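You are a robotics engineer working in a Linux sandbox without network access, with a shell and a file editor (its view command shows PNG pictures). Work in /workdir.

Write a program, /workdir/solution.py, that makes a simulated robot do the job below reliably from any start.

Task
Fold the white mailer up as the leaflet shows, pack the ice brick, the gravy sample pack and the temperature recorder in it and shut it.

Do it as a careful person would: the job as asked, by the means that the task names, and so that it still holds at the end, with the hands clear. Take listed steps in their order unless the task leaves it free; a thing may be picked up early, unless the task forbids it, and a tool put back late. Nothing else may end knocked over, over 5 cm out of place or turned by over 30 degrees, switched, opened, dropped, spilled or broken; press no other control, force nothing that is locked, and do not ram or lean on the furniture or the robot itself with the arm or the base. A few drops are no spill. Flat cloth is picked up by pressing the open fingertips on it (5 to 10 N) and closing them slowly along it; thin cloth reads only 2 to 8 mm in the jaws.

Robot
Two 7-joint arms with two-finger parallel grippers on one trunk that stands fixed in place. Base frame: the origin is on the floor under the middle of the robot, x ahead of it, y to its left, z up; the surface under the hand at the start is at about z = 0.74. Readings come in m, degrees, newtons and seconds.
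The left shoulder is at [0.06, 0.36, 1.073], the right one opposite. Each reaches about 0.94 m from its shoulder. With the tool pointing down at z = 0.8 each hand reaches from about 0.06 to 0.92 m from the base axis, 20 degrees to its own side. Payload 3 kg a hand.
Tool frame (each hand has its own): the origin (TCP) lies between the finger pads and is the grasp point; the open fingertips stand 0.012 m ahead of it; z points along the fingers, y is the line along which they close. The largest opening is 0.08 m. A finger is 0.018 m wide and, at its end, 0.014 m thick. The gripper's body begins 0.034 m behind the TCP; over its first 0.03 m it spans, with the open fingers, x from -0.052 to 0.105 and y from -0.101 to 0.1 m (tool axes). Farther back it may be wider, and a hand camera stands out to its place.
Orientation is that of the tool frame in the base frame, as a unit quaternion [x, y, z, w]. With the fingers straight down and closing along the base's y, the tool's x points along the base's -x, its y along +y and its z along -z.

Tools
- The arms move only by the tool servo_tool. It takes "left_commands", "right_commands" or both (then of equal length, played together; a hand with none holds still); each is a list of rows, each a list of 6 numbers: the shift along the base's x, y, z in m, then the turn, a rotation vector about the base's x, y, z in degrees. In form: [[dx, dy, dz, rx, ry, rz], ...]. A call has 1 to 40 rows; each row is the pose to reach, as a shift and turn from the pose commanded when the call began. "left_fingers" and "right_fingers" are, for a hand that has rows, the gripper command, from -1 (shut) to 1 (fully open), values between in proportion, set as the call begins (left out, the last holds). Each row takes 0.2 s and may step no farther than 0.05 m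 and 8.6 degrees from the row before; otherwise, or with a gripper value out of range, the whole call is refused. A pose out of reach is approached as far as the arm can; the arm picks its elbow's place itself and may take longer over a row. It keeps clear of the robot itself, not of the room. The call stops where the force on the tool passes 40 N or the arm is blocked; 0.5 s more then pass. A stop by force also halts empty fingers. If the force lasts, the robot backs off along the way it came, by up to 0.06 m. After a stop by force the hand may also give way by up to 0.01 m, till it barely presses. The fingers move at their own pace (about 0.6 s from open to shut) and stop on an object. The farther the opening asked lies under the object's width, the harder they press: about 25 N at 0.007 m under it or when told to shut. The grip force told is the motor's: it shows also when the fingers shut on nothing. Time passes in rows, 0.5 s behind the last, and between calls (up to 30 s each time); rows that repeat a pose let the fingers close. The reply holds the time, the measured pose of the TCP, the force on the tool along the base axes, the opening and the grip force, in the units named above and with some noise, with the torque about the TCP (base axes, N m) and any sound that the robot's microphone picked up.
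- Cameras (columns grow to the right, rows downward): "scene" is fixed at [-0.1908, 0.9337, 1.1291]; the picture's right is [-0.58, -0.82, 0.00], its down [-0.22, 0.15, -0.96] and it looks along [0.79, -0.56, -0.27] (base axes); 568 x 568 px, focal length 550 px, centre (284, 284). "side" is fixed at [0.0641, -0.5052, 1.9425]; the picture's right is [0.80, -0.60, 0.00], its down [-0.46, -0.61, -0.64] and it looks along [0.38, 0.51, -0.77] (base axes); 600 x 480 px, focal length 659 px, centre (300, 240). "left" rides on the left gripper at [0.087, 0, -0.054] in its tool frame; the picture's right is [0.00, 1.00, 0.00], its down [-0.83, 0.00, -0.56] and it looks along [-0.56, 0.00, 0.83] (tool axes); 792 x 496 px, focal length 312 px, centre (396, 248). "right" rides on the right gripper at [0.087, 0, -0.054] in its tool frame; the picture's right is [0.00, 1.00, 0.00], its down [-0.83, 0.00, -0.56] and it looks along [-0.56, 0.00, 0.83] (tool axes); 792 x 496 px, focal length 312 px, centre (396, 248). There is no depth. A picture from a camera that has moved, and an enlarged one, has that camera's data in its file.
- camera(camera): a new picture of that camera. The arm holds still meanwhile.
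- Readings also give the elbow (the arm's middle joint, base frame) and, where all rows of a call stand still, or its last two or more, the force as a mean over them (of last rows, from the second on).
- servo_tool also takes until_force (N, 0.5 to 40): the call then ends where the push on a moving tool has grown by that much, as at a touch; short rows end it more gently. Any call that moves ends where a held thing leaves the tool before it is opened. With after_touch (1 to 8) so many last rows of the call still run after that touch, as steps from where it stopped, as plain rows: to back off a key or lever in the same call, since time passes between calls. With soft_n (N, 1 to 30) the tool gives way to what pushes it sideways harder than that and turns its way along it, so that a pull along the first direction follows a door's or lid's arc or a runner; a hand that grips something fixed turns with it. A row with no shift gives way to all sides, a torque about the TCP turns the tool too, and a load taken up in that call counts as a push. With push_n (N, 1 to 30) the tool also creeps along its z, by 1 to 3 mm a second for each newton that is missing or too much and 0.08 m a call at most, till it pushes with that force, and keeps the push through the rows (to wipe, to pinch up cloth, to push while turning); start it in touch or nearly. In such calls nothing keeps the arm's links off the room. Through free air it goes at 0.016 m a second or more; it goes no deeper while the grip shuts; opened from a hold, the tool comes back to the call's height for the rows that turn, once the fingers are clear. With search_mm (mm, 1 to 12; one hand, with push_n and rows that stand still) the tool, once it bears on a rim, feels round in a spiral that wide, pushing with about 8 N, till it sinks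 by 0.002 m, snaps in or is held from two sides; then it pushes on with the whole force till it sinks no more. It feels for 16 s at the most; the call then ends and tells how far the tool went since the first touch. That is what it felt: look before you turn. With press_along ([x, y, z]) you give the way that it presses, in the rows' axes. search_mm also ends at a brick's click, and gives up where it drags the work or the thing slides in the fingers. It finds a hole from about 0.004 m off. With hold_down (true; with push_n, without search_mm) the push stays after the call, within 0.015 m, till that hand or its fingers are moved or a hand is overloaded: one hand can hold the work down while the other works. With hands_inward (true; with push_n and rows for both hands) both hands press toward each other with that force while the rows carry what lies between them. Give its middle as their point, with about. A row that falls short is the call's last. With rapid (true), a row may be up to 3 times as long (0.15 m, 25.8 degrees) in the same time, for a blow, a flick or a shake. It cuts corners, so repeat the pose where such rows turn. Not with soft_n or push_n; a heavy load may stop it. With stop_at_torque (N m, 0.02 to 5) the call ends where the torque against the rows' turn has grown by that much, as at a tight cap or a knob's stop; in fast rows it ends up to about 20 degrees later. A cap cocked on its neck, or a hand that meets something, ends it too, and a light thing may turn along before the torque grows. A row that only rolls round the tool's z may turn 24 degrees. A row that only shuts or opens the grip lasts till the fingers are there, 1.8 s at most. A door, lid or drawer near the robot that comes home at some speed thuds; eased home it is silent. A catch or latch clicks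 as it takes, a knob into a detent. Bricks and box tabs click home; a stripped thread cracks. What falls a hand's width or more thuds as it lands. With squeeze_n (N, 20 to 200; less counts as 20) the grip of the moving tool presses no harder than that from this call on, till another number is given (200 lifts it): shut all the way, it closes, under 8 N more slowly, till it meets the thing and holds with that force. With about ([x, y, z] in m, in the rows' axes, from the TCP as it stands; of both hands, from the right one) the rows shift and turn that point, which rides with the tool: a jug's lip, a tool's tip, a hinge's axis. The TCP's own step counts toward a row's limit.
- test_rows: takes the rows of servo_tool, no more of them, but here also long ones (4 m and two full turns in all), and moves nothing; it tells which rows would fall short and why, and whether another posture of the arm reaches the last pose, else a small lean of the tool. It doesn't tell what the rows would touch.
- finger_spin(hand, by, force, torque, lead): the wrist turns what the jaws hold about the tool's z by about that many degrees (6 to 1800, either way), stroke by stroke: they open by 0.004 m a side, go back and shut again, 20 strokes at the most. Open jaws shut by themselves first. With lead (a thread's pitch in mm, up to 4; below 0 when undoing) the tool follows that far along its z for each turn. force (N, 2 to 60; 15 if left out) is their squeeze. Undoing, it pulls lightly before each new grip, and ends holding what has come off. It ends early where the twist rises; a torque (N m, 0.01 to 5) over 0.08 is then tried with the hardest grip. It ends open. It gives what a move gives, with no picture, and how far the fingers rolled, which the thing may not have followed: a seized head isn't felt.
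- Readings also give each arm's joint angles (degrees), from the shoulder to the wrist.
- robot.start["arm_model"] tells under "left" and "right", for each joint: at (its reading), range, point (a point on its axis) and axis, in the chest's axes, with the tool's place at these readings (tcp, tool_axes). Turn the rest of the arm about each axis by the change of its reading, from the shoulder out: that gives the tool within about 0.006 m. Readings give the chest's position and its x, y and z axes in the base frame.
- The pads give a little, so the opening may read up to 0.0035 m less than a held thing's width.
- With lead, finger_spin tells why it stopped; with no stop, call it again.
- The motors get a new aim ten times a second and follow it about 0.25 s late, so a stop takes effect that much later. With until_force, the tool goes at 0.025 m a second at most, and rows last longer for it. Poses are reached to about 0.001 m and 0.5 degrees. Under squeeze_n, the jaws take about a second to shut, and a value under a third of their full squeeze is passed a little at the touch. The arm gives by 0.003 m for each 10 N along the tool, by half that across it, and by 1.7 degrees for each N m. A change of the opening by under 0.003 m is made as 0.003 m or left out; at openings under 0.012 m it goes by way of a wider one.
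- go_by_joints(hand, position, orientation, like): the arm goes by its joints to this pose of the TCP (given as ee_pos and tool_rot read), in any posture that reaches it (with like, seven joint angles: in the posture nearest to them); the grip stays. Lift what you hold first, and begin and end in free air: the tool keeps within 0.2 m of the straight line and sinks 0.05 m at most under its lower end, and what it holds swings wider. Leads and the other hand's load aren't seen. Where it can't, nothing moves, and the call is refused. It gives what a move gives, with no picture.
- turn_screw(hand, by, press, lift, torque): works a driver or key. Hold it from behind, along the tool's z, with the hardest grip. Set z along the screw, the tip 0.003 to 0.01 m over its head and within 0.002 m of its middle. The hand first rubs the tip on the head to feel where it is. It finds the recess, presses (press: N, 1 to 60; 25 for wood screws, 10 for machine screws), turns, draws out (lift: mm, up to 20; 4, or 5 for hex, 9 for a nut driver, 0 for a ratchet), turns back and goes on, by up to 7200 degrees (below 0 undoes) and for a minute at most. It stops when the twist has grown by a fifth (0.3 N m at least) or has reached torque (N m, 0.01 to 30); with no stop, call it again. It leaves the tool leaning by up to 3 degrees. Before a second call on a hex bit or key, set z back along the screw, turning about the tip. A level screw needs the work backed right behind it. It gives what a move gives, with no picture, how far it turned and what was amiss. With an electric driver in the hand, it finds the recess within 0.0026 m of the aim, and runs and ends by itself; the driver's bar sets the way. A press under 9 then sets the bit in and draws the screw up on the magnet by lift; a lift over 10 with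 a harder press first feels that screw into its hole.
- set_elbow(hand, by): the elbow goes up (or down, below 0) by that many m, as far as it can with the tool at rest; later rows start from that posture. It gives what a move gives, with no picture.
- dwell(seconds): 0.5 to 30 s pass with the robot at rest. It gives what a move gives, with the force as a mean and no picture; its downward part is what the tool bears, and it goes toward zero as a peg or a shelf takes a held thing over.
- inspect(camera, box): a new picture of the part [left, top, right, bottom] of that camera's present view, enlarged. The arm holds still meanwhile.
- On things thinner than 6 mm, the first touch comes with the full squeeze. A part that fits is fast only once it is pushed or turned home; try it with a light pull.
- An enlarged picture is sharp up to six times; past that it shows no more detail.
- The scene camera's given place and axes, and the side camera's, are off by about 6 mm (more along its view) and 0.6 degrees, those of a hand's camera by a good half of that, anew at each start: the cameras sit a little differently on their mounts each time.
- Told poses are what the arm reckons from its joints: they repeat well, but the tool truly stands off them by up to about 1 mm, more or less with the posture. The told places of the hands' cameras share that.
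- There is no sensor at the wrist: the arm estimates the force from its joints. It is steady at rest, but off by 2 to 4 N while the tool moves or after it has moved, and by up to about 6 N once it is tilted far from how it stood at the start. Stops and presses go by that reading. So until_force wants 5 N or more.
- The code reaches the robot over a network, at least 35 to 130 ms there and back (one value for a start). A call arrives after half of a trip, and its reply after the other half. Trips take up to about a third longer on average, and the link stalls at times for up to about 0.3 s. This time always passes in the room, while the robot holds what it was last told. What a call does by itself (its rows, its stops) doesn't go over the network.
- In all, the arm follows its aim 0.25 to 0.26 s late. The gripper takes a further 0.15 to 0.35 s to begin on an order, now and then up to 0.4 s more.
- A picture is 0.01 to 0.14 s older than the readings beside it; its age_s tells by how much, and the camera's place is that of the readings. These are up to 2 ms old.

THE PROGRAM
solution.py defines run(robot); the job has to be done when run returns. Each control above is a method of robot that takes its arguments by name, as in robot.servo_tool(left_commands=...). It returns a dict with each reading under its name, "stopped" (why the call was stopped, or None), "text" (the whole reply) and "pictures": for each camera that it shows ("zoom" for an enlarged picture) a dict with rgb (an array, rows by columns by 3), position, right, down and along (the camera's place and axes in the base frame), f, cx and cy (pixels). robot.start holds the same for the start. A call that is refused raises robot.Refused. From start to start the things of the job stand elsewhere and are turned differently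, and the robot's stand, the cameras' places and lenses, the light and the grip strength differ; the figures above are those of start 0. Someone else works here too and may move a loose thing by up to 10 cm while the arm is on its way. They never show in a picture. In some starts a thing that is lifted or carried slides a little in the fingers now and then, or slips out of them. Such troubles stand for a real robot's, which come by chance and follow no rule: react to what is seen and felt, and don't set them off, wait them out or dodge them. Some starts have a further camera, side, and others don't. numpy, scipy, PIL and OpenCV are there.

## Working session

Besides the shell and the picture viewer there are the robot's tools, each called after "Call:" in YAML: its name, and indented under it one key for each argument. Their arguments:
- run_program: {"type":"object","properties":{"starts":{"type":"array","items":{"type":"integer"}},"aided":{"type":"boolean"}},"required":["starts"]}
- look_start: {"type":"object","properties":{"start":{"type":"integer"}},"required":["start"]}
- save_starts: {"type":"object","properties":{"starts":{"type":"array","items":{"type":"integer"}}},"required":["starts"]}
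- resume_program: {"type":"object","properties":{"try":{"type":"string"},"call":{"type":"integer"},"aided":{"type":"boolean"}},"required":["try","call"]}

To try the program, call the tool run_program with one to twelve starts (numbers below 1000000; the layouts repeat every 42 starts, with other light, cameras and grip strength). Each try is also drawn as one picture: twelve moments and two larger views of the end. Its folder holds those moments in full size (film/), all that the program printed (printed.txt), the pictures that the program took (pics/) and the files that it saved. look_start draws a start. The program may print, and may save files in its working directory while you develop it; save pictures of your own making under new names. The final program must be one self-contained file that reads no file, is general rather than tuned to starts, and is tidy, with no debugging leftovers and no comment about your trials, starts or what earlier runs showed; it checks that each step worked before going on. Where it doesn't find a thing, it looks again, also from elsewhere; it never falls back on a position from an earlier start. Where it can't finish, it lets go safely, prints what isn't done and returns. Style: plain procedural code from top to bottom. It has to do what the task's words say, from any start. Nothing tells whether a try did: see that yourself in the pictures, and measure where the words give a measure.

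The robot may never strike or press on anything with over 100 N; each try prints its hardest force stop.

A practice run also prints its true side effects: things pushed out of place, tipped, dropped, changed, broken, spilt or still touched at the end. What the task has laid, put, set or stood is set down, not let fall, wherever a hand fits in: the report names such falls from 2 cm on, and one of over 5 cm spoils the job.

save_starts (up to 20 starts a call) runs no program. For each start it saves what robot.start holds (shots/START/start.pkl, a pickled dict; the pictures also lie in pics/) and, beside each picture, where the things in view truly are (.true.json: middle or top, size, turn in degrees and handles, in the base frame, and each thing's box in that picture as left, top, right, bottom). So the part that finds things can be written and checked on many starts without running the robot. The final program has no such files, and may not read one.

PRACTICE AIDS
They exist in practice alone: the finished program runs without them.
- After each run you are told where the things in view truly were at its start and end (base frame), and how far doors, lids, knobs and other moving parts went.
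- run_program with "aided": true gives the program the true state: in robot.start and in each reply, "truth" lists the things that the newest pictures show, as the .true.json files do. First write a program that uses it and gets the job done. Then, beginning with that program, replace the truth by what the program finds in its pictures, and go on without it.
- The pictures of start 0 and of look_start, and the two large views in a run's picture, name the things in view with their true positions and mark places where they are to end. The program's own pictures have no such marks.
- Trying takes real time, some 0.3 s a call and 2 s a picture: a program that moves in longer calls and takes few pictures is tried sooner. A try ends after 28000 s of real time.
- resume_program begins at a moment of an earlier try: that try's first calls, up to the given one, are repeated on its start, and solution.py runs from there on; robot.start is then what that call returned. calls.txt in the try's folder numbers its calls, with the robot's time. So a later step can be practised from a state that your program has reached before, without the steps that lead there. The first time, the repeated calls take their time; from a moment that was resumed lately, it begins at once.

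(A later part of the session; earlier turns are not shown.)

```bash
cd /workdir && sed -n 330,760p dev/sol.py
```

```text
    if np.abs(q - S.pose[hand]).max() > 0.1 or (gap is not None and abs(gap - opening(hand)) > 3):
        up = raised(S.pose[hand], q[2] - TABLE)
        wrist = up[:2] - rotation(up).apply([0, 0, 210])[:2] - SHOULDER[hand]
        up[:2] -= wrist * max(0, 1 - 730 / np.linalg.norm(wrist))
        try:
            go(hand, [up, q], gap, rest=1)
        except OutOfReach:
            go(hand, q, gap, rest=1)


def go_by_joints(hand, q, like):
    try:
        note(S.robot.go_by_joints(hand=hand, position=(q[:3] / 1000).tolist(), orientation=rotation(q).as_quat().tolist(),
                                  like=like.tolist()))
    except S.robot.Refused:
        return False
    S.pose[hand] = q
    return True


def elbow_error(hand):
    return ELBOW_OUT - S.reply[f'{hand}_joint angles'][2]


def mind_posture(hand):
    """With the tool in free air, swings the elbow to a little outside the arm's plane, which leaves the other arm room."""
    for _ in range(4):
        like, error = np.array(S.reply[f'{hand}_joint angles'], float), elbow_error(hand)
        if abs(error) < 8:
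            break
        if abs(error) > 75:
            like[1] *= np.cos(np.radians(like[2]))
        else:
            error = np.clip(error, -30, 30)
        like[[0, 2]] += -error, error
        if not go_by_joints(hand, S.pose[hand], like):
            break


def go_home(hand):
    try:
        visit(hand, HOME[hand])
    except OutOfReach:
        if not go_by_joints(hand, HOME[hand], HOME_JOINTS):
            raise
    mind_posture(hand)


def can_reach(hand, poses):
    way = [raised(poses[0], 200), *poses]
    return 'fall short' not in S.robot.test_rows(**{f'{hand}_commands': rows_for(hand, way)})['text']


def press(hand, x, y, camera, lean, toward, newtons, preload=0.0, height=150.0):
    """Holds the card down at (x, y) with the open fingertips, pushing it toward the front by the preload only."""
    def standing(z):
        q = pose(hand, x, y, z, camera, lean, toward)
        corners = rotation(q).apply([(a, b, TIP) for a in (-9, 9) for b in (-54, 54)])
        q[:3] -= corners[corners[:, 2] < corners[:, 2].min() + 0.05].mean(0)
        return q

    travel(hand, standing(11), 80, height, rest=2)
    idle = force(hand)
    S.job[hand] = 'press'
    go(hand, standing(1.5), step=2)
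    # A pressing arm also pushes away from its shoulder: slant the press against that, then trim what is left.
    outward = S.pose[hand][:2] - SHOULDER[hand]
    wanted = preload * unit(S.place[2] + 180)
    slant = (wanted - 0.25 * newtons * outward / np.linalg.norm(outward)) / 26
    go(hand, S.pose[hand], rest=7, push_n=newtons, press_along=[*map(float, slant), -1])
    trim = (wanted + (force(hand) - idle)[:2]) / 3
    go(hand, S.pose[hand] + V(*trim, 0, 0, 0, 0), step=0.7, rest=4, push_n=newtons, hold_down=True, press_along=[0, 0, -1])
    S.pose[hand] = measured(hand)
    S.easing = [V(*-wanted / 3, 1), V(*-(slant * 26 / 3 + trim), 10), V(*-(slant * 26 / 3 + trim), 30)]


def unpress(hand):
    """Eases the push and lifts the hand. The card may jerk as it comes free, which stops the arm but does no harm."""
    S.job[hand] = None
    try:
        go(hand, [S.pose[hand] + V(*shift, 0, 0, 0) for shift in S.easing], step=5, rest=2)
        S.pose[hand] = measured(hand)
    except Setback:
        go(hand, S.pose[hand] + offset(0, 0, 20), step=5, rest=2)


def withdraw():
    """Lets go of everything, backs both hands away along their fingers and takes them home."""
    for hand in sorted(HANDS, key=lambda h: S.job[h] is not None):
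        for _ in range(3):
            try:
                if S.job[hand] in SIZE:
                    set_down()
                elif S.job[hand] == 'press':
                    unpress(hand)
                elif S.job[hand] == 'front':
                    release_front(hand)
                elif S.job[hand] == 'side':
                    release_side(hand)
                else:
                    jaws(hand, 40 if 1.5 < opening(hand) < 40 else None)
                    back = rotation(S.pose[hand]).apply([0, 0, -1]) * np.clip(TABLE + 290 - S.pose[hand][2], 0, 90)
                    with suppress(OutOfReach):
                        go(hand, S.pose[hand] + V(*back, 0, 0, 0), step=15)
                go_home(hand)
                break
            except Setback:
                S.job[hand] = None


# ---------------------------------------------------------------- pictures

def camera_frame(view):
    """The place and the axes of a picture's camera, corrected by how it was found to sit on its mount."""
    mount = S.mount[view.hand]
    return view.position + mount[:3] @ view.axes, Rotation.from_rotvec(mount[3:], degrees=True).as_matrix() @ view.axes


def project(view, points):
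    eye, axes = camera_frame(view)
    local = (points - eye) @ axes.T
    return view.centre + view.focal * local[..., :2] / np.maximum(local[..., 2:], 1.0)


def rays(view, pixels):
    return np.c_[(pixels - view.centre) / view.focal, np.ones(len(pixels))] @ camera_frame(view)[1]


def on_level(view, pixels, height):
    """Where the rays through these pixels meet the level at a height over the table."""
    eye, directions = camera_frame(view)[0], rays(view, pixels)
    return eye[:2] + directions[:, :2] * (TABLE + height - eye[2]) / np.minimum(directions[:, 2:], -1e-3)


def sample(image, pixels, outside=np.nan):
    return map_coordinates(image, [pixels[..., 1], pixels[..., 0]], order=1, cval=outside)


def table_grid(xs, ys):
    return np.stack(np.meshgrid(xs, ys, [TABLE], indexing='ij'), -1)[:, :, 0]


def robot_mask(view):
    """The part of a picture that the camera's own fingers and the other arm may hide."""
    eye, axes = camera_frame(view)
    mask = np.zeros(view.rgb.shape[:2], np.uint8)
    for hand in HANDS:
        q, half = measured(hand), opening(hand) / 2
        balls = [(0, k * (half + y), z, r) for k in (-1, 1) for y, z, r in ((7, 4, 14), (10, -9, 14), (16, -22, 16), (22, -34, 18))]
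        if hand != view.hand:
            balls += [(0, y, z, 34) for y in range(-80, 81, 32) for z in (-56, -85)] + [(87, 0, -54, 24), (-42, 0, -62, 24)]
            balls += [(0, 0, z, 65) for z in (-140, -190, -240)]
        centres = q[:3] + rotation(q).apply(np.array(balls, float)[:, :3])
        radii = [ball[3] for ball in balls]
        if hand != view.hand:
            centres = np.r_[centres, np.linspace(centres[-1], 1000 * np.array(S.reply[f'{hand}_elbow']), 8)]
            radii += [80] * 8
        for centre, radius in zip(centres, radii):
            depth = (centre - eye) @ axes[2]
            if depth > radius:
                size = view.focal * radius * np.sqrt(np.linalg.norm(centre - eye) / depth) / depth
                cv2.circle(mask, tuple(int(v) for v in project(view, centre)), int(size), 1, -1)
    return mask > 0


def take_picture(hand):
    """A picture of a hand's camera, with `white`: how much bluer than the brown table each pixel is."""
    picture = S.robot.camera(camera=hand)['pictures'][hand]
    view = SimpleNamespace(hand=hand, rgb=picture['rgb'].astype(np.float32), position=1000 * np.array(picture['position']),
                           axes=np.array([picture['right'], picture['down'], picture['along']], float),
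                           focal=picture['f'], centre=V(picture['cx'], picture['cy']) - 0.5)
    view.hidden = robot_mask(view)
    if hand not in S.brown:
        pixels = project(view, table_grid(range(410, 880, 8), range(-270, 600, 8))).reshape(-1, 2)
        colours = np.stack([sample(np.where(view.hidden, np.nan, view.rgb[..., c]), pixels) for c in range(3)], 1)
        colours = colours[~np.isnan(colours[:, 0])]
        blueness = colours[:, 2] / (colours[:, 0] + 1)
        S.brown[hand] = np.median(colours[np.abs(blueness - np.percentile(blueness, 20)) < 0.05], 0)
    red, _, blue = S.brown[hand]
    view.white = cv2.GaussianBlur(view.rgb[..., 2] - view.rgb[..., 0] * blue / red, (0, 0), 0.7) / red
    view.white[view.hidden] = np.nan
    return view


# ---------------------------------------------------------------- finding the mailer

def edge_pixels(view, place, folds):
    """Where the rim of the faces that are turned to the camera lies in a picture, and the way out of each face."""
    eye = camera_frame(view)[0]
    points, axes = rim_points(place, folds)
    facing = np.sign(((eye - points) * axes[:, :, 2]).sum(1))[:, None]
    points = points + HALF_CARD * facing * axes[:, :, 2]
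    pixels = project(view, points)
    along = project(view, points + np.einsum('nij,nj->ni', axes[:, :, :2], RIM.along)) - pixels
    normals = along[:, ::-1] * [-1, 1] * facing / (np.linalg.norm(along, axis=1, keepdims=True) + 1e-9)
    return points, np.einsum('nij,nj->ni', axes[:, :, :2], RIM.outward), pixels, normals


def first_hits(view, pixels, place, folds):
    """The panel that each pixel shows (-1 for none) and how deep it lies."""
    axes, origins = panel_frames(place, folds)
    eye = np.einsum('pij,pi->pj', axes, camera_frame(view)[0] - origins)[:, None]
    directions = rays(view, pixels) @ axes
    depths = (HALF_CARD * np.sign(eye[..., 2]) - eye[..., 2]) / (directions[..., 2] + 1e-12)
    hit = panel_at(eye[..., :2] + depths[..., None] * directions[..., :2]) == np.arange(len(axes))[:, None]
    depths = np.where(hit & (depths > 0), depths, np.inf)
    return np.where(np.isfinite(depths.min(0)), depths.argmin(0), -1), depths.min(0)


def visible_edges(view, place, folds):
    """The rim points at which white card should border on the table or on its own dark cut edge."""
    points, outward, pixels, normals = edge_pixels(view, place, folds)
    inside, depth_inside = first_hits(view, pixels - 1.5 * normals, place, folds)
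    beyond, depth_beyond = first_hits(view, pixels + 3 * normals, place, folds)
    sight = camera_frame(view)[0] - points
    cut_width = 2 * HALF_CARD * view.focal * (sight * outward).sum(1) / (sight ** 2).sum(1)
    dark_cut = RIM.cut & (cut_width > 1.2) & (depth_beyond > depth_inside + 6)
    chosen = np.flatnonzero((inside == RIM.panel) & ((beyond < 0) | dark_cut))
    return chosen, pixels[chosen], normals[chosen]


def edge_strengths(view, place, folds):
    """For each rim point that should show as an edge, how clearly it does, from 0 to 1."""
    _, pixels, normals = visible_edges(view, place, folds)
    inside, near, far = (sample(view.white, pixels + d * normals) for d in (-2, 1.2, 2.5))
    contrast = inside - np.minimum(near, far)
    return np.clip(contrast[~np.isnan(contrast)] / 0.12, 0, 1)


def search_places(view, place, folds, reach, swing, step):
    """Yields distinct places within that reach and swing of the given one, first where the outline fits best."""
    points, outward, *_ = edge_pixels(view, place, folds)
    chosen = np.flatnonzero(first_hits(view, project(view, points + (step + 2) * outward), place, folds)[0] < 0)
    chosen = chosen[::len(chosen) // 120 + 1]
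    pairs = np.array([points[chosen] + k * 0.8 * step * outward[chosen] for k in (-1, 1)]) - V(*place[:2], 0)
    shifts = table_grid(*[np.arange(-reach, reach + 1, step)] * 2).reshape(-1, 3) + V(*place[:2], -TABLE)
    white = np.clip(view.white, 0, 0.25)
    places, scores = [], []
    for turn in np.arange(-swing, swing + 0.1, step / 3):
        spun = np.concatenate([turned(pairs[..., :2], turn), pairs[..., 2:]], -1)
        inside, beyond = sample(white, project(view, spun[:, None] + shifts[:, None]))
        places.append(shifts + V(0, 0, place[2] + turn))
        scores.append(np.nansum(inside - beyond, 1))
    places, scores = np.concatenate(places), np.concatenate(scores)
    while True:
        best = places[scores.argmax()]
        yield best
        scores[(np.abs(places - best) < (20, 20, 10)).all(1)] = -np.inf


def likely_places(view, reach, swing):
    yield S.place
    for place in islice(search_places(view, S.place, S.folds, reach, swing, 13), 5):
        yield next(search_places(view, place, S.folds, 16, 5, 4))


def search_fold(view, place, folds, name):
    """The angle of one crease that fits a picture best; where it does not show, the expected one."""
    low, high = PANELS[name][3]
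    angles = np.r_[folds[name], np.arange(low, high + 0.1, 1 if name in ('back', 'lid') else 2.5)]
    scores = [(edge_strengths(view, place, {**folds, name: a}) - 0.45).sum() for a in angles]
    return angles[np.argmax(scores - np.minimum(0.12 * np.abs(angles - folds[name]), 2.5))]


def match_edges(view, place, folds, reach):
    """Pairs rim points with the nearest fall from white to dark in a picture."""
    chosen, pixels, normals = visible_edges(view, place, folds)
    steps = np.arange(-reach - 1, reach + 1.1, 0.5)
    profiles = sample(view.white, pixels[:, None] + steps[:, None] * normals[:, None])
    falls, steps = profiles[:, :-2] - profiles[:, 2:], steps[1:-1]
    peaks = 1 + np.argmax(np.nan_to_num(falls * np.exp(-0.5 * (steps / reach) ** 2))[:, 1:-1], 1)
    before, at, after = (falls[np.arange(len(peaks)), peaks + i] for i in (-1, 0, 1))
    good = (at > 0.025) & (at >= before) & (at > after) & ~np.isnan(profiles.sum(1))
    shifts = steps[peaks][good] + 0.25 * (before - after)[good] / (before - 2 * at + after)[good]
    return chosen[good], pixels[good] + shifts[:, None] * normals[good], normals[good]


def edge_errors(view, place, folds, matches):
    chosen, found, normals = matches
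    return ((edge_pixels(view, place, folds)[2][chosen] - found) * normals).sum(1)


def refine(view, place, folds, names):
    """Fits the mailer's place and the angles of the named creases to the edges in a picture."""
    start = values = V(*place, *(folds[name] for name in names))

    def state(x):
        return x[:3], {**folds, **dict(zip(names, x[3:]))}

    for reach in (7, 4, 2.5):
        matches = match_edges(view, *state(values), reach)
        values = least_squares(lambda x: np.r_[edge_errors(view, *state(x), matches), (x - start) / 6], values,
                               loss='cauchy', f_scale=reach / 4, max_nfev=8).x
    return state(values)


def agreement(view, place, folds):
    strengths = edge_strengths(view, place, folds)
    return strengths.sum() / max(len(strengths), 60)


def fit_mailer(view, reach=130, swing=35):
    """Finds the mailer in a picture, near where it was or else farther off. Returns whether it was found."""
    names = [name for name in PANELS if name in S.unsure - S.bound or (name == 'lid' and S.bound)]
    bumped = [name for name in ('left wing', 'right wing') if S.bound and name not in S.bound and name not in names]
    best = SimpleNamespace(score=0.0, place=np.inf)
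    for place in likely_places(view, reach, swing):
        place, folds = refine(view, place, S.folds, [])
        for _ in range(2):
            for name in names:
                folds[name] = search_fold(view, place, folds, name)
            place, folds = refine(view, place, folds, names + bumped)
        score, found_twice = agreement(view, place, folds), np.abs(place - best.place).max() < 5
        if score > best.score:
            best = SimpleNamespace(score=score, place=place, folds=folds)
        if best.score > (0.58 if found_twice else 0.85):
            break
    if best.score > 0.58:
        S.place, S.folds, S.unsure = best.place, best.folds, set()
    return best.score > 0.58


def above(hand):
    """A lookout over the mailer, on the hand's own side of it."""
    turn = np.clip(S.place[2], -65, 0) if hand == RIGHT else 0
    x, y = S.place[:2] + turned((10, 175 * SIGN[hand]), turn)
    return V(min(x, S.leaflet[0] - 140), y, TABLE + 300, turn - 90 * SIGN[hand], 0, 0)


def beside(hand):
    """A lookout beside the mailer for a hand that works level."""
    return pose(hand, 0, 262 * SIGN[hand], 190, -90 * SIGN[hand], 76, 90 * SIGN[hand])


def look(hand, lookout=None):
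    """Measures the mailer's place and its unsure creases, if need be from further lookouts. Returns the picture."""
    if S.job[OTHER[hand]] is None:
        go_home(OTHER[hand])
    high = above(hand) + V(0, 40 * SIGN[hand], 90, 0, 0, 0)
    for q in (above(hand) if lookout is None else lookout, high, high + V(-130, -60 * SIGN[hand], 0, 60 * SIGN[hand], 0, 0)):
        with suppress(OutOfReach):
            visit(hand, q, 80)
            if q[2] > TABLE + 250:
                mind_posture(hand)
        view = take_picture(hand)
        if fit_mailer(view):
            if S.job[OTHER[hand]] == 'front':
                update_grip(OTHER[hand])
            return view
    raise Setback('the mailer is not to be made out')


def check_unmoved(hand):
    """Makes sure, from where the hand is, that the mailer still lies where it was last seen."""
    place = S.place
    if not fit_mailer(take_picture(hand)) or np.abs(S.place - place).max() > 7:
        raise Setback('the mailer has moved')
    S.place = place


def calibrate(views):
    """Finds how the hand cameras sit on their mounts, from several pictures of the flat blank."""
    def errors(x, matches):
        S.place, S.mount = x[:3], {LEFT: x[3:9], RIGHT: x[9:]}
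        edges = [edge_errors(view, S.place, S.folds, m) for view, m in zip(views, matches)]
        return np.concatenate(edges + [x[3:] / np.tile([3, 3, 3, 0.35, 0.35, 0.35], 2)])

    values = V(*S.place, *S.mount[LEFT], *S.mount[RIGHT])
    for reach in (10, 5, 2.5, 2.5):
        matches = [match_edges(view, S.place, S.folds, reach) for view in views]
        values = least_squares(errors, values, args=(matches,), loss='cauchy', f_scale=reach / 4, max_nfev=12).x
        errors(values, matches)
    return min(agreement(view, S.place, S.folds) for view in views) > 0.8


# ---------------------------------------------------------------- finding the items and the table

def item_colours(view, name):
    """The pixels of an item's telling colour, and all pixels that may belong to it."""
    red, green, blue = np.moveaxis(np.log((cv2.GaussianBlur(view.rgb, (0, 0), 0.8) + 8) / (S.brown[view.hand] + 8)), -1, 0)
    if name == ICE:
        telling = whole = (blue - red > 1.1) & (blue - green > 0.5)
    elif name == GRAVY:
        telling = (green - red > 0.65) & (blue - green < 0.4)
        whole = (blue - red > 0.25) & ~((blue - red > 0.8) & (blue - green > 0.5))
    else:
        telling = whole = (red - blue > 0.4) & (red - green > 0.12)
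    return telling & ~view.hidden, whole & ~view.hidden


def fit_outline(view, pixels, size):
    """Fits a block that lies on the table to a patch. Returns its [x, y, yaw] and the misfit in mm."""
    hull = cv2.convexHull(pixels.astype(np.float32))[:, 0]
    middle, sides, angle = cv2.minAreaRect(on_level(view, hull, size[2] / 2).astype(np.float32))
    directions = np.array([unit(a) for a in range(0, 360, 10)]).T
    corners = np.array([(x, y, z) for x in (-0.5, 0.5) for y in (-0.5, 0.5) for z in (0, 1)]) * (size - [2, 2, 0])

    def errors(x):
        block = np.c_[x[:2] + turned(corners[:, :2], x[2]), TABLE + corners[:, 2]]
        return (project(view, block) @ directions).max(0) - (hull @ directions).max(0)

    fit = least_squares(errors, V(*middle, angle + 90 * (sides[0] < sides[1])))
    distance = np.linalg.norm(V(*fit.x[:2], TABLE) - view.position)
    return fit.x, np.sqrt(np.mean(fit.fun ** 2)) * distance / view.focal


def fit_item(view, name):
    """Where an item lies on the table in a picture, or None."""
    telling, whole = item_colours(view, name)
    rows, columns = np.nonzero(whole)
    pixels = np.c_[columns, rows].astype(float)
    if name == GRAVY:
        for shift in ((0, 0), (3, 3), (-3, 3), (3, -3), (-3, -3)):
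            pixels = pixels[first_hits(view, pixels + shift, S.place, S.folds)[0] < 0]
        whole = np.zeros_like(whole)
        whole[pixels[:, 1].astype(int), pixels[:, 0].astype(int)] = True
    whole = cv2.morphologyEx(cv2.morphologyEx(whole.astype(np.uint8), cv2.MORPH_CLOSE, np.ones((3, 3))),
                             cv2.MORPH_OPEN, np.ones((3, 3)))
    labels = cv2.connectedComponents(whole)[1]
    counts = np.bincount(labels[telling], minlength=2)
    best, least = None, 4.5
    for label in 1 + np.argsort(-counts[1:])[:8]:
        if counts[label] >= 8:
            item, misfit = fit_outline(view, np.argwhere(labels == label)[:, ::-1], SIZE[name])
            if misfit < least and 200 < item[0] < 1000 and abs(item[1]) < 550:
                best, least = item, misfit
    return best


def find_item(name, first=None):
    """Looks for an item from a first pose, then from higher up, then over the whole table."""
```

```bash
cd /workdir && sed -n 760,1160p dev/sol.py
```

```text
    """Looks for an item from a first pose, then from higher up, then over the whole table."""
    lookouts = [] if first is None else [first, raised(first, 300)]
    for q in lookouts + list(OVERVIEWS):
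        go(RIGHT, [raised(S.pose[RIGHT], q[2] - TABLE), raised(q, S.pose[RIGHT][2] - TABLE), q], 80, rest=1)
        item = fit_item(take_picture(RIGHT), name)
        if item is not None:
            S.items[name] = item
            return q is first
    raise Failure(f'the {name} is not to be found')


def measure_table(view):
    """Finds the table's front and right edges and the near corner of the leaflet's stand."""
    xs, ys = np.arange(200, 900, 4), np.arange(-560, 560, 4)
    pixels = project(view, table_grid(xs, ys))
    white = sample(view.white, pixels)
    brown = np.abs(white) < 0.11
    S.table_corner = V(xs[np.argmax(brown[:, (ys > -270) & (ys < -60)].mean(1) > 0.6)],
                       ys[np.argmax(brown[(xs > 420) & (xs < 700)].mean(0) > 0.6)])
    card = first_hits(view, pixels.reshape(-1, 2), S.place, S.folds)[0].reshape(white.shape) >= 0
    foreign = (white > 0.15) & ~cv2.dilate(card.astype(np.uint8), np.ones((7, 7))).astype(bool) & (xs[:, None] > 560) & (ys > 150)
    rows, columns = np.nonzero(cv2.morphologyEx(foreign.astype(np.uint8), cv2.MORPH_OPEN, np.ones((4, 4))))
    S.leaflet = V(xs[rows.min()], ys[columns.min()]) - 8 if len(rows) else V(xs[-1], ys[-1])


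def survey():
    """Finds the blank, the items, the table's edges and the leaflet, and calibrates the cameras on the blank."""
    for overview in OVERVIEWS:
        move({LEFT: [HOME[LEFT]], RIGHT: [overview]}, {LEFT: 80, RIGHT: 80}, rest=1)
        views = [take_picture(RIGHT)]
        if fit_mailer(views[0], 210, 180):
            break
    else:
        raise Setback('the mailer is not to be found')
    S.place[2] = wrap(S.place[2])
    measure_table(views[0])
    for hand in (LEFT, RIGHT):
        near = V(max(S.place[0] - 110, 400), S.place[1] + 50 if hand == LEFT else min(S.place[1] - 50, 150), TABLE + 300, 0, 0, 0)
        for q in (near, above(hand)):
            visit(hand, q)
            views.append(take_picture(hand))
        go_home(LEFT)
    if not calibrate(views):
        raise Setback('the pictures of the blank disagree')
    S.items = {name: item for name in SIZE if (item := fit_item(views[0], name)) is not None}
    return True


# ---------------------------------------------------------------- handling the items

def item_corners(name, item):
    return item[:2] + turned([(x, y) for x in (-0.5, 0.5) for y in (-0.5, 0.5)] * SIZE[name][:2], item[2])


def grasp_pose(name):
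    """The fingers astride an item's upper half; near the end of the arm's reach the wrist leans to the shoulder."""
    x, y, yaw = S.items[name]
    inward = SHOULDER[RIGHT] - (x, y)
    lean = np.clip((np.linalg.norm(inward) - 770) / 4, 0, 25) * V(-inward[1], inward[0]) / np.linalg.norm(inward)
    q = V(x, y, TABLE + SIZE[name][2] - 9 + 0.35 * np.linalg.norm(lean), wrap(2 * yaw, 60) / 2, *lean)
    q[:3] -= rotation(q).apply([0, 0, TIP])
    return q


def check_held(name):
    if abs(opening(RIGHT) - SIZE[name][1]) > 5:
        S.job[RIGHT] = None
        raise Setback(f'the {name} is not in the fingers')


def pick(name):
    """Takes an item across its width and lifts it just over the others."""
    if name not in S.items:
        find_item(name)
    for _ in range(4):
        hover = grasp_pose(name) + V(0, 0, 75, 0, 0, 0)
        if find_item(name, hover) and np.linalg.norm(grasp_pose(name)[:2] - hover[:2]) < 20:
            break
    q = grasp_pose(name)
    go(RIGHT, q + V(0, 0, 22, 0, 0, 0), step=20)
    if not go(RIGHT, q, step=4, until_force=12):
        raise Setback(f'the fingers met something over the {name}')
    jaws(RIGHT, SIZE[name][1] - 8)
    S.job[RIGHT] = name
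    del S.items[name]
    check_held(name)
    go(RIGHT, q + V(0, 0, 28, 0, 0, 0), step=12)
    check_held(name)


def set_down():
    """Lowers the held item onto the table beside the mailer, and lets go of it."""
    name, q = S.job[RIGHT], S.pose[RIGHT]
    check_held(name)
    if q[2] > TABLE + 60 or (S.locked and (np.abs(in_mailer(q)) < 130).all()):
        q = pose(RIGHT, -20, -220, 112, 180)
        go(RIGHT, [raised(S.pose[RIGHT], 112), q, q + offset(0, 0, -65)], step=20)
    go(RIGHT, V(*q[:2], TABLE + SIZE[name][2] - 9 + TIP, *q[3:]), step=4, until_force=7)
    check_held(name)
    jaws(RIGHT, min(SIZE[name][1] + 12, 80))
    S.job[RIGHT], S.items[name] = None, V(*q[:2], q[3])
    go(RIGHT, S.pose[RIGHT] + V(0, 0, 70, 0, 0, 0), step=20)


def work_edge():
    """The y up to which the blank and the hands sweep the table."""
    places = route(S.place, off_leaflet(CREASE_PLACE)) + route(off_leaflet(CREASE_PLACE), push_place())
    return min(-205, min(rim_points(place, S.folds)[0][:, 1].min() for place in places) - 15)


def in_the_way(name, edge):
    return item_corners(name, S.items[name])[:, 1].max() > edge or grasp_pose(name)[4:].any()


def move_aside(name, edge):
    """Lays an item, lengthwise, on a free spot near the table's right edge."""
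    y = max(S.table_corner[1] + 40, edge - 45)
    xs = np.arange(max(S.table_corner[0] + 75, 380), 790, 10)
    if S.job[RIGHT] != name:
        pick(name)
    room = [min([135] + [np.linalg.norm(item[:2] - (x, y)) for item in S.items.values()]) for x in xs]
    x = xs[np.argmax(room - 0.01 * xs)]
    # The item rolls upright between the pads, but keeps the hand's lean about the line along which they close.
    pitch = turned(S.pose[RIGHT][4:], -S.pose[RIGHT][3])[1]
    go(RIGHT, V(x, y, S.pose[RIGHT][2], 0, 0, pitch), step=30)
    set_down()
    S.aside.add(name)
    return True


def clear_table():
    edge = work_edge()
    go_home(LEFT)
    for name in SIZE:
        if name not in S.items:
            find_item(name)
    for name in sorted(SIZE, key=lambda n: S.items[n][1]):
        if name not in S.aside and in_the_way(name, edge):
            achieve(move_aside, None, name, edge)
    return True


def pack(name):
    """Brings an item over the right wall and lowers it along the lid, as deep as the hand goes in."""
    x, y, _ = BERTH[name]
    release_front(LEFT, RIGHT)
    go_home(LEFT)
    pick(name)
    if S.pose[RIGHT][4:].any():
        move_aside(name, -205)
        pick(name)
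    go(RIGHT, pose(RIGHT, -20, -290, S.pose[RIGHT][2] - TABLE, 180), step=30)
    check_held(name)
    go(RIGHT, [pose(RIGHT, -20, -275, 112, 180), pose(RIGHT, -20, y, 112, 180)], step=30)
    check_held(name)
    go(RIGHT, [pose(RIGHT, x - 6, y, 112, 180), pose(RIGHT, x, y, 106, 180)], step=8)
    depth = max(39, BERTH[name][2] + SIZE[name][2] - 9 + TIP + 1)
    if any(go(RIGHT, pose(RIGHT, x, y, depth, 180), step=5, until_force=8) for _ in range(2)) and name == ICE:
        go(RIGHT, pose(RIGHT, x + 3, y, depth, 180), step=1.5, rest=1)      # leaves room for the tuck flap
    if S.pose[RIGHT][2] > TABLE + 55:
        raise Setback(f'the {name} does not go in')
    jaws(RIGHT, SIZE[name][1] + 9)
    S.job[RIGHT] = None
    go(RIGHT, [S.pose[RIGHT] + offset(-5, 0, 5), raised(S.pose[RIGHT] + offset(-15, 0), 130)], step=20)
    go(RIGHT, pose(RIGHT, -20, -275, 150, 180))


def is_packed(name):
    """Whether the item's colour shows inside the walls, and none of it over them."""
    view = look(RIGHT, pose(RIGHT, -15, -20, 290, -90))
    rows, columns = np.nonzero(item_colours(view, name)[0])
    points = np.abs(turned(on_level(view, np.c_[columns, rows], BERTH[name][2] + SIZE[name][2]) - S.place[:2], -S.place[2]))
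    inside, near = (points < (62, 92)).all(1).sum(), (points < (90, 110)).all(1).sum()
    return inside > 150 and inside > 0.9 * near


# ---------------------------------------------------------------- holding and moving the mailer

def front_grip(hand, fold=88.0, flip=0.0, lift=0.7, push=0.0):
    """The pose of the hand that pinches the front wall, with that wall folded and the floor flipped up about the back crease."""
    dx, y, height, twist = S.grip
    direction = 180 - flip - fold
    x, z = V(HALF_FLOOR, HALF_CARD) + (2 * HALF_FLOOR - push) * unit(180 - flip) + height * unit(direction)
    return pose(hand, x + dx, y, z + lift, 90 * SIGN[hand] + twist, 90 - direction, 0)


def update_grip(hand):
    """Notes how the mailer, as last seen, sits in the hand."""
    miss = S.pose[hand] - front_grip(hand)
    S.grip = S.grip + V(*turned(miss[:2], -S.place[2]), 0, wrap(miss[3]))


def pinches_card(hand):
    return 1.2 < opening(hand) < 5


def pinch_front(hand):
    """Takes the front wall near the hand's own end of it, from the other hand if that has it, and stands it upright."""
    other, k = OTHER[hand], SIGN[hand]
    taking_over = S.job[other] == 'front'
    if not taking_over:
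        look(hand)
    fold = 88 if taking_over else np.clip(S.folds['front'] + 16, 60, 88)
    # A wall that leans more than the hand is caught farther from its crease.
    grip, S.grip = S.grip, V(0, FRONT_GRIP * k, 58.5 - 0.28 * (fold - S.folds['front']), 0)
    q = front_grip(hand, fold, lift=0)
    inward = offset(0, -16 * k * taking_over)       # takes the camera down inside a raised side wall
    over = q + V(*rotation(q).apply([0, 0, -45]), 0, 0, 0) + inward
    if taking_over:
        go(hand, raised(over, 200) + offset(-20, 90 * k))
    travel(hand, over, 40 if taking_over else 80, 130 if taking_over else 170)
    go(hand, [q + inward, q], step=12)
    jaws(hand, 0)
    if not pinches_card(hand):
        S.grip = grip
        raise Setback('the fingers missed the front wall')
    S.job[hand] = 'front'
    S.grip[2] += measured(hand)[2] - q[2]
    if taking_over:
        release_front(other)
        go_home(other)
    go(hand, front_grip(hand, lift=0), step=4)
    go(hand, front_grip(hand, lift=-2), step=0.7, rest=3)
    S.grip[2] = measured(hand)[2] - TABLE - HALF_CARD
    go(hand, front_grip(hand))
    S.folds['front'] = 88
    S.unsure = S.unsure - {'front'} | {'back'}


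def release_front(*hands):
    """Lets go of the front wall. A dip toward the crease wipes off card that clings to a pad."""
    for hand in hands:
        if S.job[hand] == 'front':
            if S.job[OTHER[hand]] is None:
                go_home(OTHER[hand])
            S.job[hand] = None
            jaws(hand, 40 if S.locked or S.job[OTHER[hand]] else 80)
            if S.job[OTHER[hand]] != 'front':
                expect(front=88 if S.locked else 62)
                go(hand, S.pose[hand] + V(*rotation(S.pose[hand]).apply([0, 0, 8]), 0, 0, 0), step=2, rest=2)
            go(hand, S.pose[hand] + offset(0, 0, 110), step=25)


def off_leaflet(place, more=()):
    """The place, shifted as far as the mailer and some more points of its frame need to clear the leaflet's stand."""
    points = np.r_[rim_points(place, S.folds)[0][:, :2], place[:2] + turned(np.reshape(more, (-1, 2)), place[2])]
    return place - V(1, 1, 0) * max((points - S.leaflet).min(1).max() + 20, 0)


def push_place():
    return off_leaflet(PUSH_PLACE, [(0, 330), (100, 250), (-100, 250)])


def route(start, goal):
    count = int(max(abs(goal[2] - start[2]) / 6, np.linalg.norm(goal[:2] - start[:2]) / 25)) + 2
    return [off_leaflet(place) for place in np.linspace(start, goal, count)]


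def carry(hand, goal):
    """Drags the mailer to a place by its front wall, which is lifted a little."""
    way = [front_grip(hand, lift=8)]
    for place in route(S.place, goal):
        S.place = place
        way.append(front_grip(hand, lift=8))
    expect(back=S.folds['back'])
    go(hand, way, step=25, turn=6)
    if abs(elbow_error(hand)) <= 75:
        mind_posture(hand)
    go(hand, front_grip(hand), step=4)


def hold_front(hand, goal):
    """Has a hand pinch the front wall at its own end, with the mailer at the goal."""
    other = OTHER[hand]
    for _ in range(6):
        if S.job[hand] != 'front':
            pinch_front(hand)
        if np.linalg.norm(S.place[:2] - goal[:2]) > 12 or abs(S.place[2] - goal[2]) > 3:
            go_home(other)
            carry(hand, goal)
        sound = pinches_card(hand) and abs(elbow_error(hand)) < 40
        if sound and S.unsure:
            look(other)
        if not sound or abs(S.grip[1] - FRONT_GRIP * SIGN[hand]) > 12 or abs(S.grip[0]) > 5:
            release_front(hand)
        elif np.linalg.norm(S.place[:2] - goal[:2]) <= 12 and abs(S.place[2] - goal[2]) <= 3:
            return
    raise Setback('the mailer does not stay in the fingers')


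def hold_side(hand):
    """Has a hand pinch its side wall near the front."""
    if S.job[hand] != 'side':
        def grip(z, out):
            return pose(hand, -44, (95 + out) * SIGN[hand], z, 180)

        release_side(OTHER[hand])
        look(hand)
        go(hand, grip(300, 120))
        go(hand, [grip(130, 120), grip(100, 18)], 60)
        go(hand, [grip(56, 18), grip(56, 0)], step=12)
        jaws(hand, 0)
        S.job[hand] = 'side'
        if not 7 < opening(hand) < 12:
            raise Setback('the fingers missed the side wall')


def release_side(hand):
    if S.job[hand] == 'side':
        S.job[hand], k = None, SIGN[hand]
        jaws(hand, 60)
        go(hand, [S.pose[hand] + offset(x, y * k, z) for x, y, z in ((0, 18, 0), (0, 18, 45), (-40, 60, 60), (-40, 170, 110))], step=25)
        visit(hand, above(hand))


# ---------------------------------------------------------------- front and back wall

def front_edge(hand, fold, depth, lean, over, y=0.0, radial=True):
    """The fingertips' inner edge that deep under the front wall's edge, and pushed `over` past it toward the crease."""
    c, s = unit(fold)
    r, z = V(68.8 * c + HALF_CARD * s, HALF_CARD + 68.8 * s - HALF_CARD * c) - over * (V(c, s) if radial else V(1, 0))
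    r, z = V(r, z) - depth * V(np.sin(np.radians(lean)), 1)
    # A slight lean to the side lets a single corner slide on the table.
    return pose(hand, -HALF_FLOOR - r, y, z + 0.7, 180, np.hypot(lean, 1.2), 180 + np.degrees(np.arctan2(1.2, lean)), (-9, 0, TIP))


def front_face(hand, fold, lean, y):
    c, s = unit(fold)
    return pose(hand, -HALF_FLOOR - 55.8 * c - HALF_CARD * s, y, HALF_CARD + 55.8 * s - HALF_CARD * c, 180, lean, 180, (-9, 0, TIP))


def raise_front():
    """Chooses the hand that lifts the front wall and its lean, and the X, camera side and lean of the one that holds."""
    look(RIGHT)
    backhand, forehand, left_lifts = (RIGHT, 25, 38, 180, 38), (RIGHT, 30, 28, 0, 21), (LEFT, 15, 28, 0, 21)
    plans = ([left_lifts, backhand] if S.place[2] < -38 else [backhand, forehand, left_lifts] if S.place[2] < 50
             else [forehand, backhand, left_lifts])

    def feasible(worker, most, x, camera, holder_lean):
        return (can_reach(OTHER[worker], [pose(OTHER[worker], x, 0, 15, camera, holder_lean, 0)])
                and can_reach(worker, [front_edge(worker, 0, 0, 1.2, -7), front_face(worker, 110, most, 0)]))

    plans = [plan for plan in plans if plan not in S.out_of_reach] or plans
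    plan = next((plan for plan in plans if feasible(*plan)), plans[0])
    try:
        lift_front(*plan)
    except OutOfReach:
        S.out_of_reach.add(plan)
        raise


def curl_front(hand):
    """Feels for the table and the front wall's edge, and lifts that by friction, so that it stays a little way up."""
    def edge(fold, depth, over):
        return front_edge(hand, fold, depth, 1.2, over) + V(0, 0, table, 0, 0, 0)

    table = 0.0
    go(hand, edge(0, -5, -7), 40, step=10, rest=1)
    go(hand, edge(0, 1.6, -7), step=1.2, rest=2)
    table = (measured(hand) - edge(0, 0, -7))[2]
    for over in (6.3, 7.3, 8.3):
        go(hand, [edge(0, 0.4, -7), edge(0, 0.4, 5)], step=1.5, rest=1)
        S.place = S.place + offset(np.clip(in_mailer(measured(hand))[0] - in_mailer(edge(0, 0, 0))[0], -3, 3), 0)[:3]
        go(hand, [edge(a, 0.4 + 0.02 * a, over + 0.02 * a) for a in (0, 0, 1.2, 2.5, 4, 6.5, 9, 12, 15, 18, 21, 24, 27)], rest=5)
        held_up = np.linalg.norm((measured(hand) - S.pose[hand])[:3]) > 3
        go(hand, edge(26, 0.7, -20), step=4)
        if held_up:
            return table
        go(hand, edge(0, -4, -9), step=10)
        go(hand, edge(0, 0, -7), step=1.2)
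    raise Setback('the front wall slips off the fingers')


def lift_front(worker, most, x, camera, holder_lean):
    """One hand holds the floor down. The other starts the front wall, then gets under it and folds it over."""
    def edge(fold, depth, over):
        return front_edge(worker, fold, depth, lean(fold), over, y, False) + V(0, 0, table, 0, 0, 0)

    def lean(fold):
        return 1.2 + most * np.interp(fold, (start, 70, 110), (0, 0.7, 1))

    holder = OTHER[worker]
    ready, high = raised(front_edge(worker, 0, 0, 1.2, -30), 50), pose(holder, x + 60, 0, 160, camera, holder_lean, 0)
    under_forearm = [ready + offset(0, -260, 150), ready + offset(0, -180), ready]
    way_in = under_forearm if camera == 180 else [raised(ready, 250), ready]
    y = 48 * SIGN[worker] if camera == 180 else 0      # passes the holding hand's camera
    go_home(worker)
    with suppress(OutOfReach):
        go(holder, high)
    press(holder, x, 0, camera, holder_lean, 0, 29, preload=7)
    go(worker, way_in, 80, rest=1)
    check_unmoved(worker)
    start, table = S.folds['front'], 0.0
    expect(front=62)
    if start < 5:
        start, table = 6, curl_front(worker)
    go(worker, edge(start, 0, -25) + offset(0, 0, 15), 40, step=15)
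    go(worker, [edge(start, 1.7, -9), edge(start, 5.7, -6)], step=3)
    way = [edge(start, 5.7, over) for over in np.linspace(-5, 4, 6)]
    way += [edge(a, np.interp(a, (40, 70), (5.7, 13)), np.interp(a, (40, 70), (4, 0))) for a in np.linspace(start, 70, 17)]
    go(worker, way + [front_face(worker, a, lean(a), y) for a in range(75, 111, 5)], rest=2)
```

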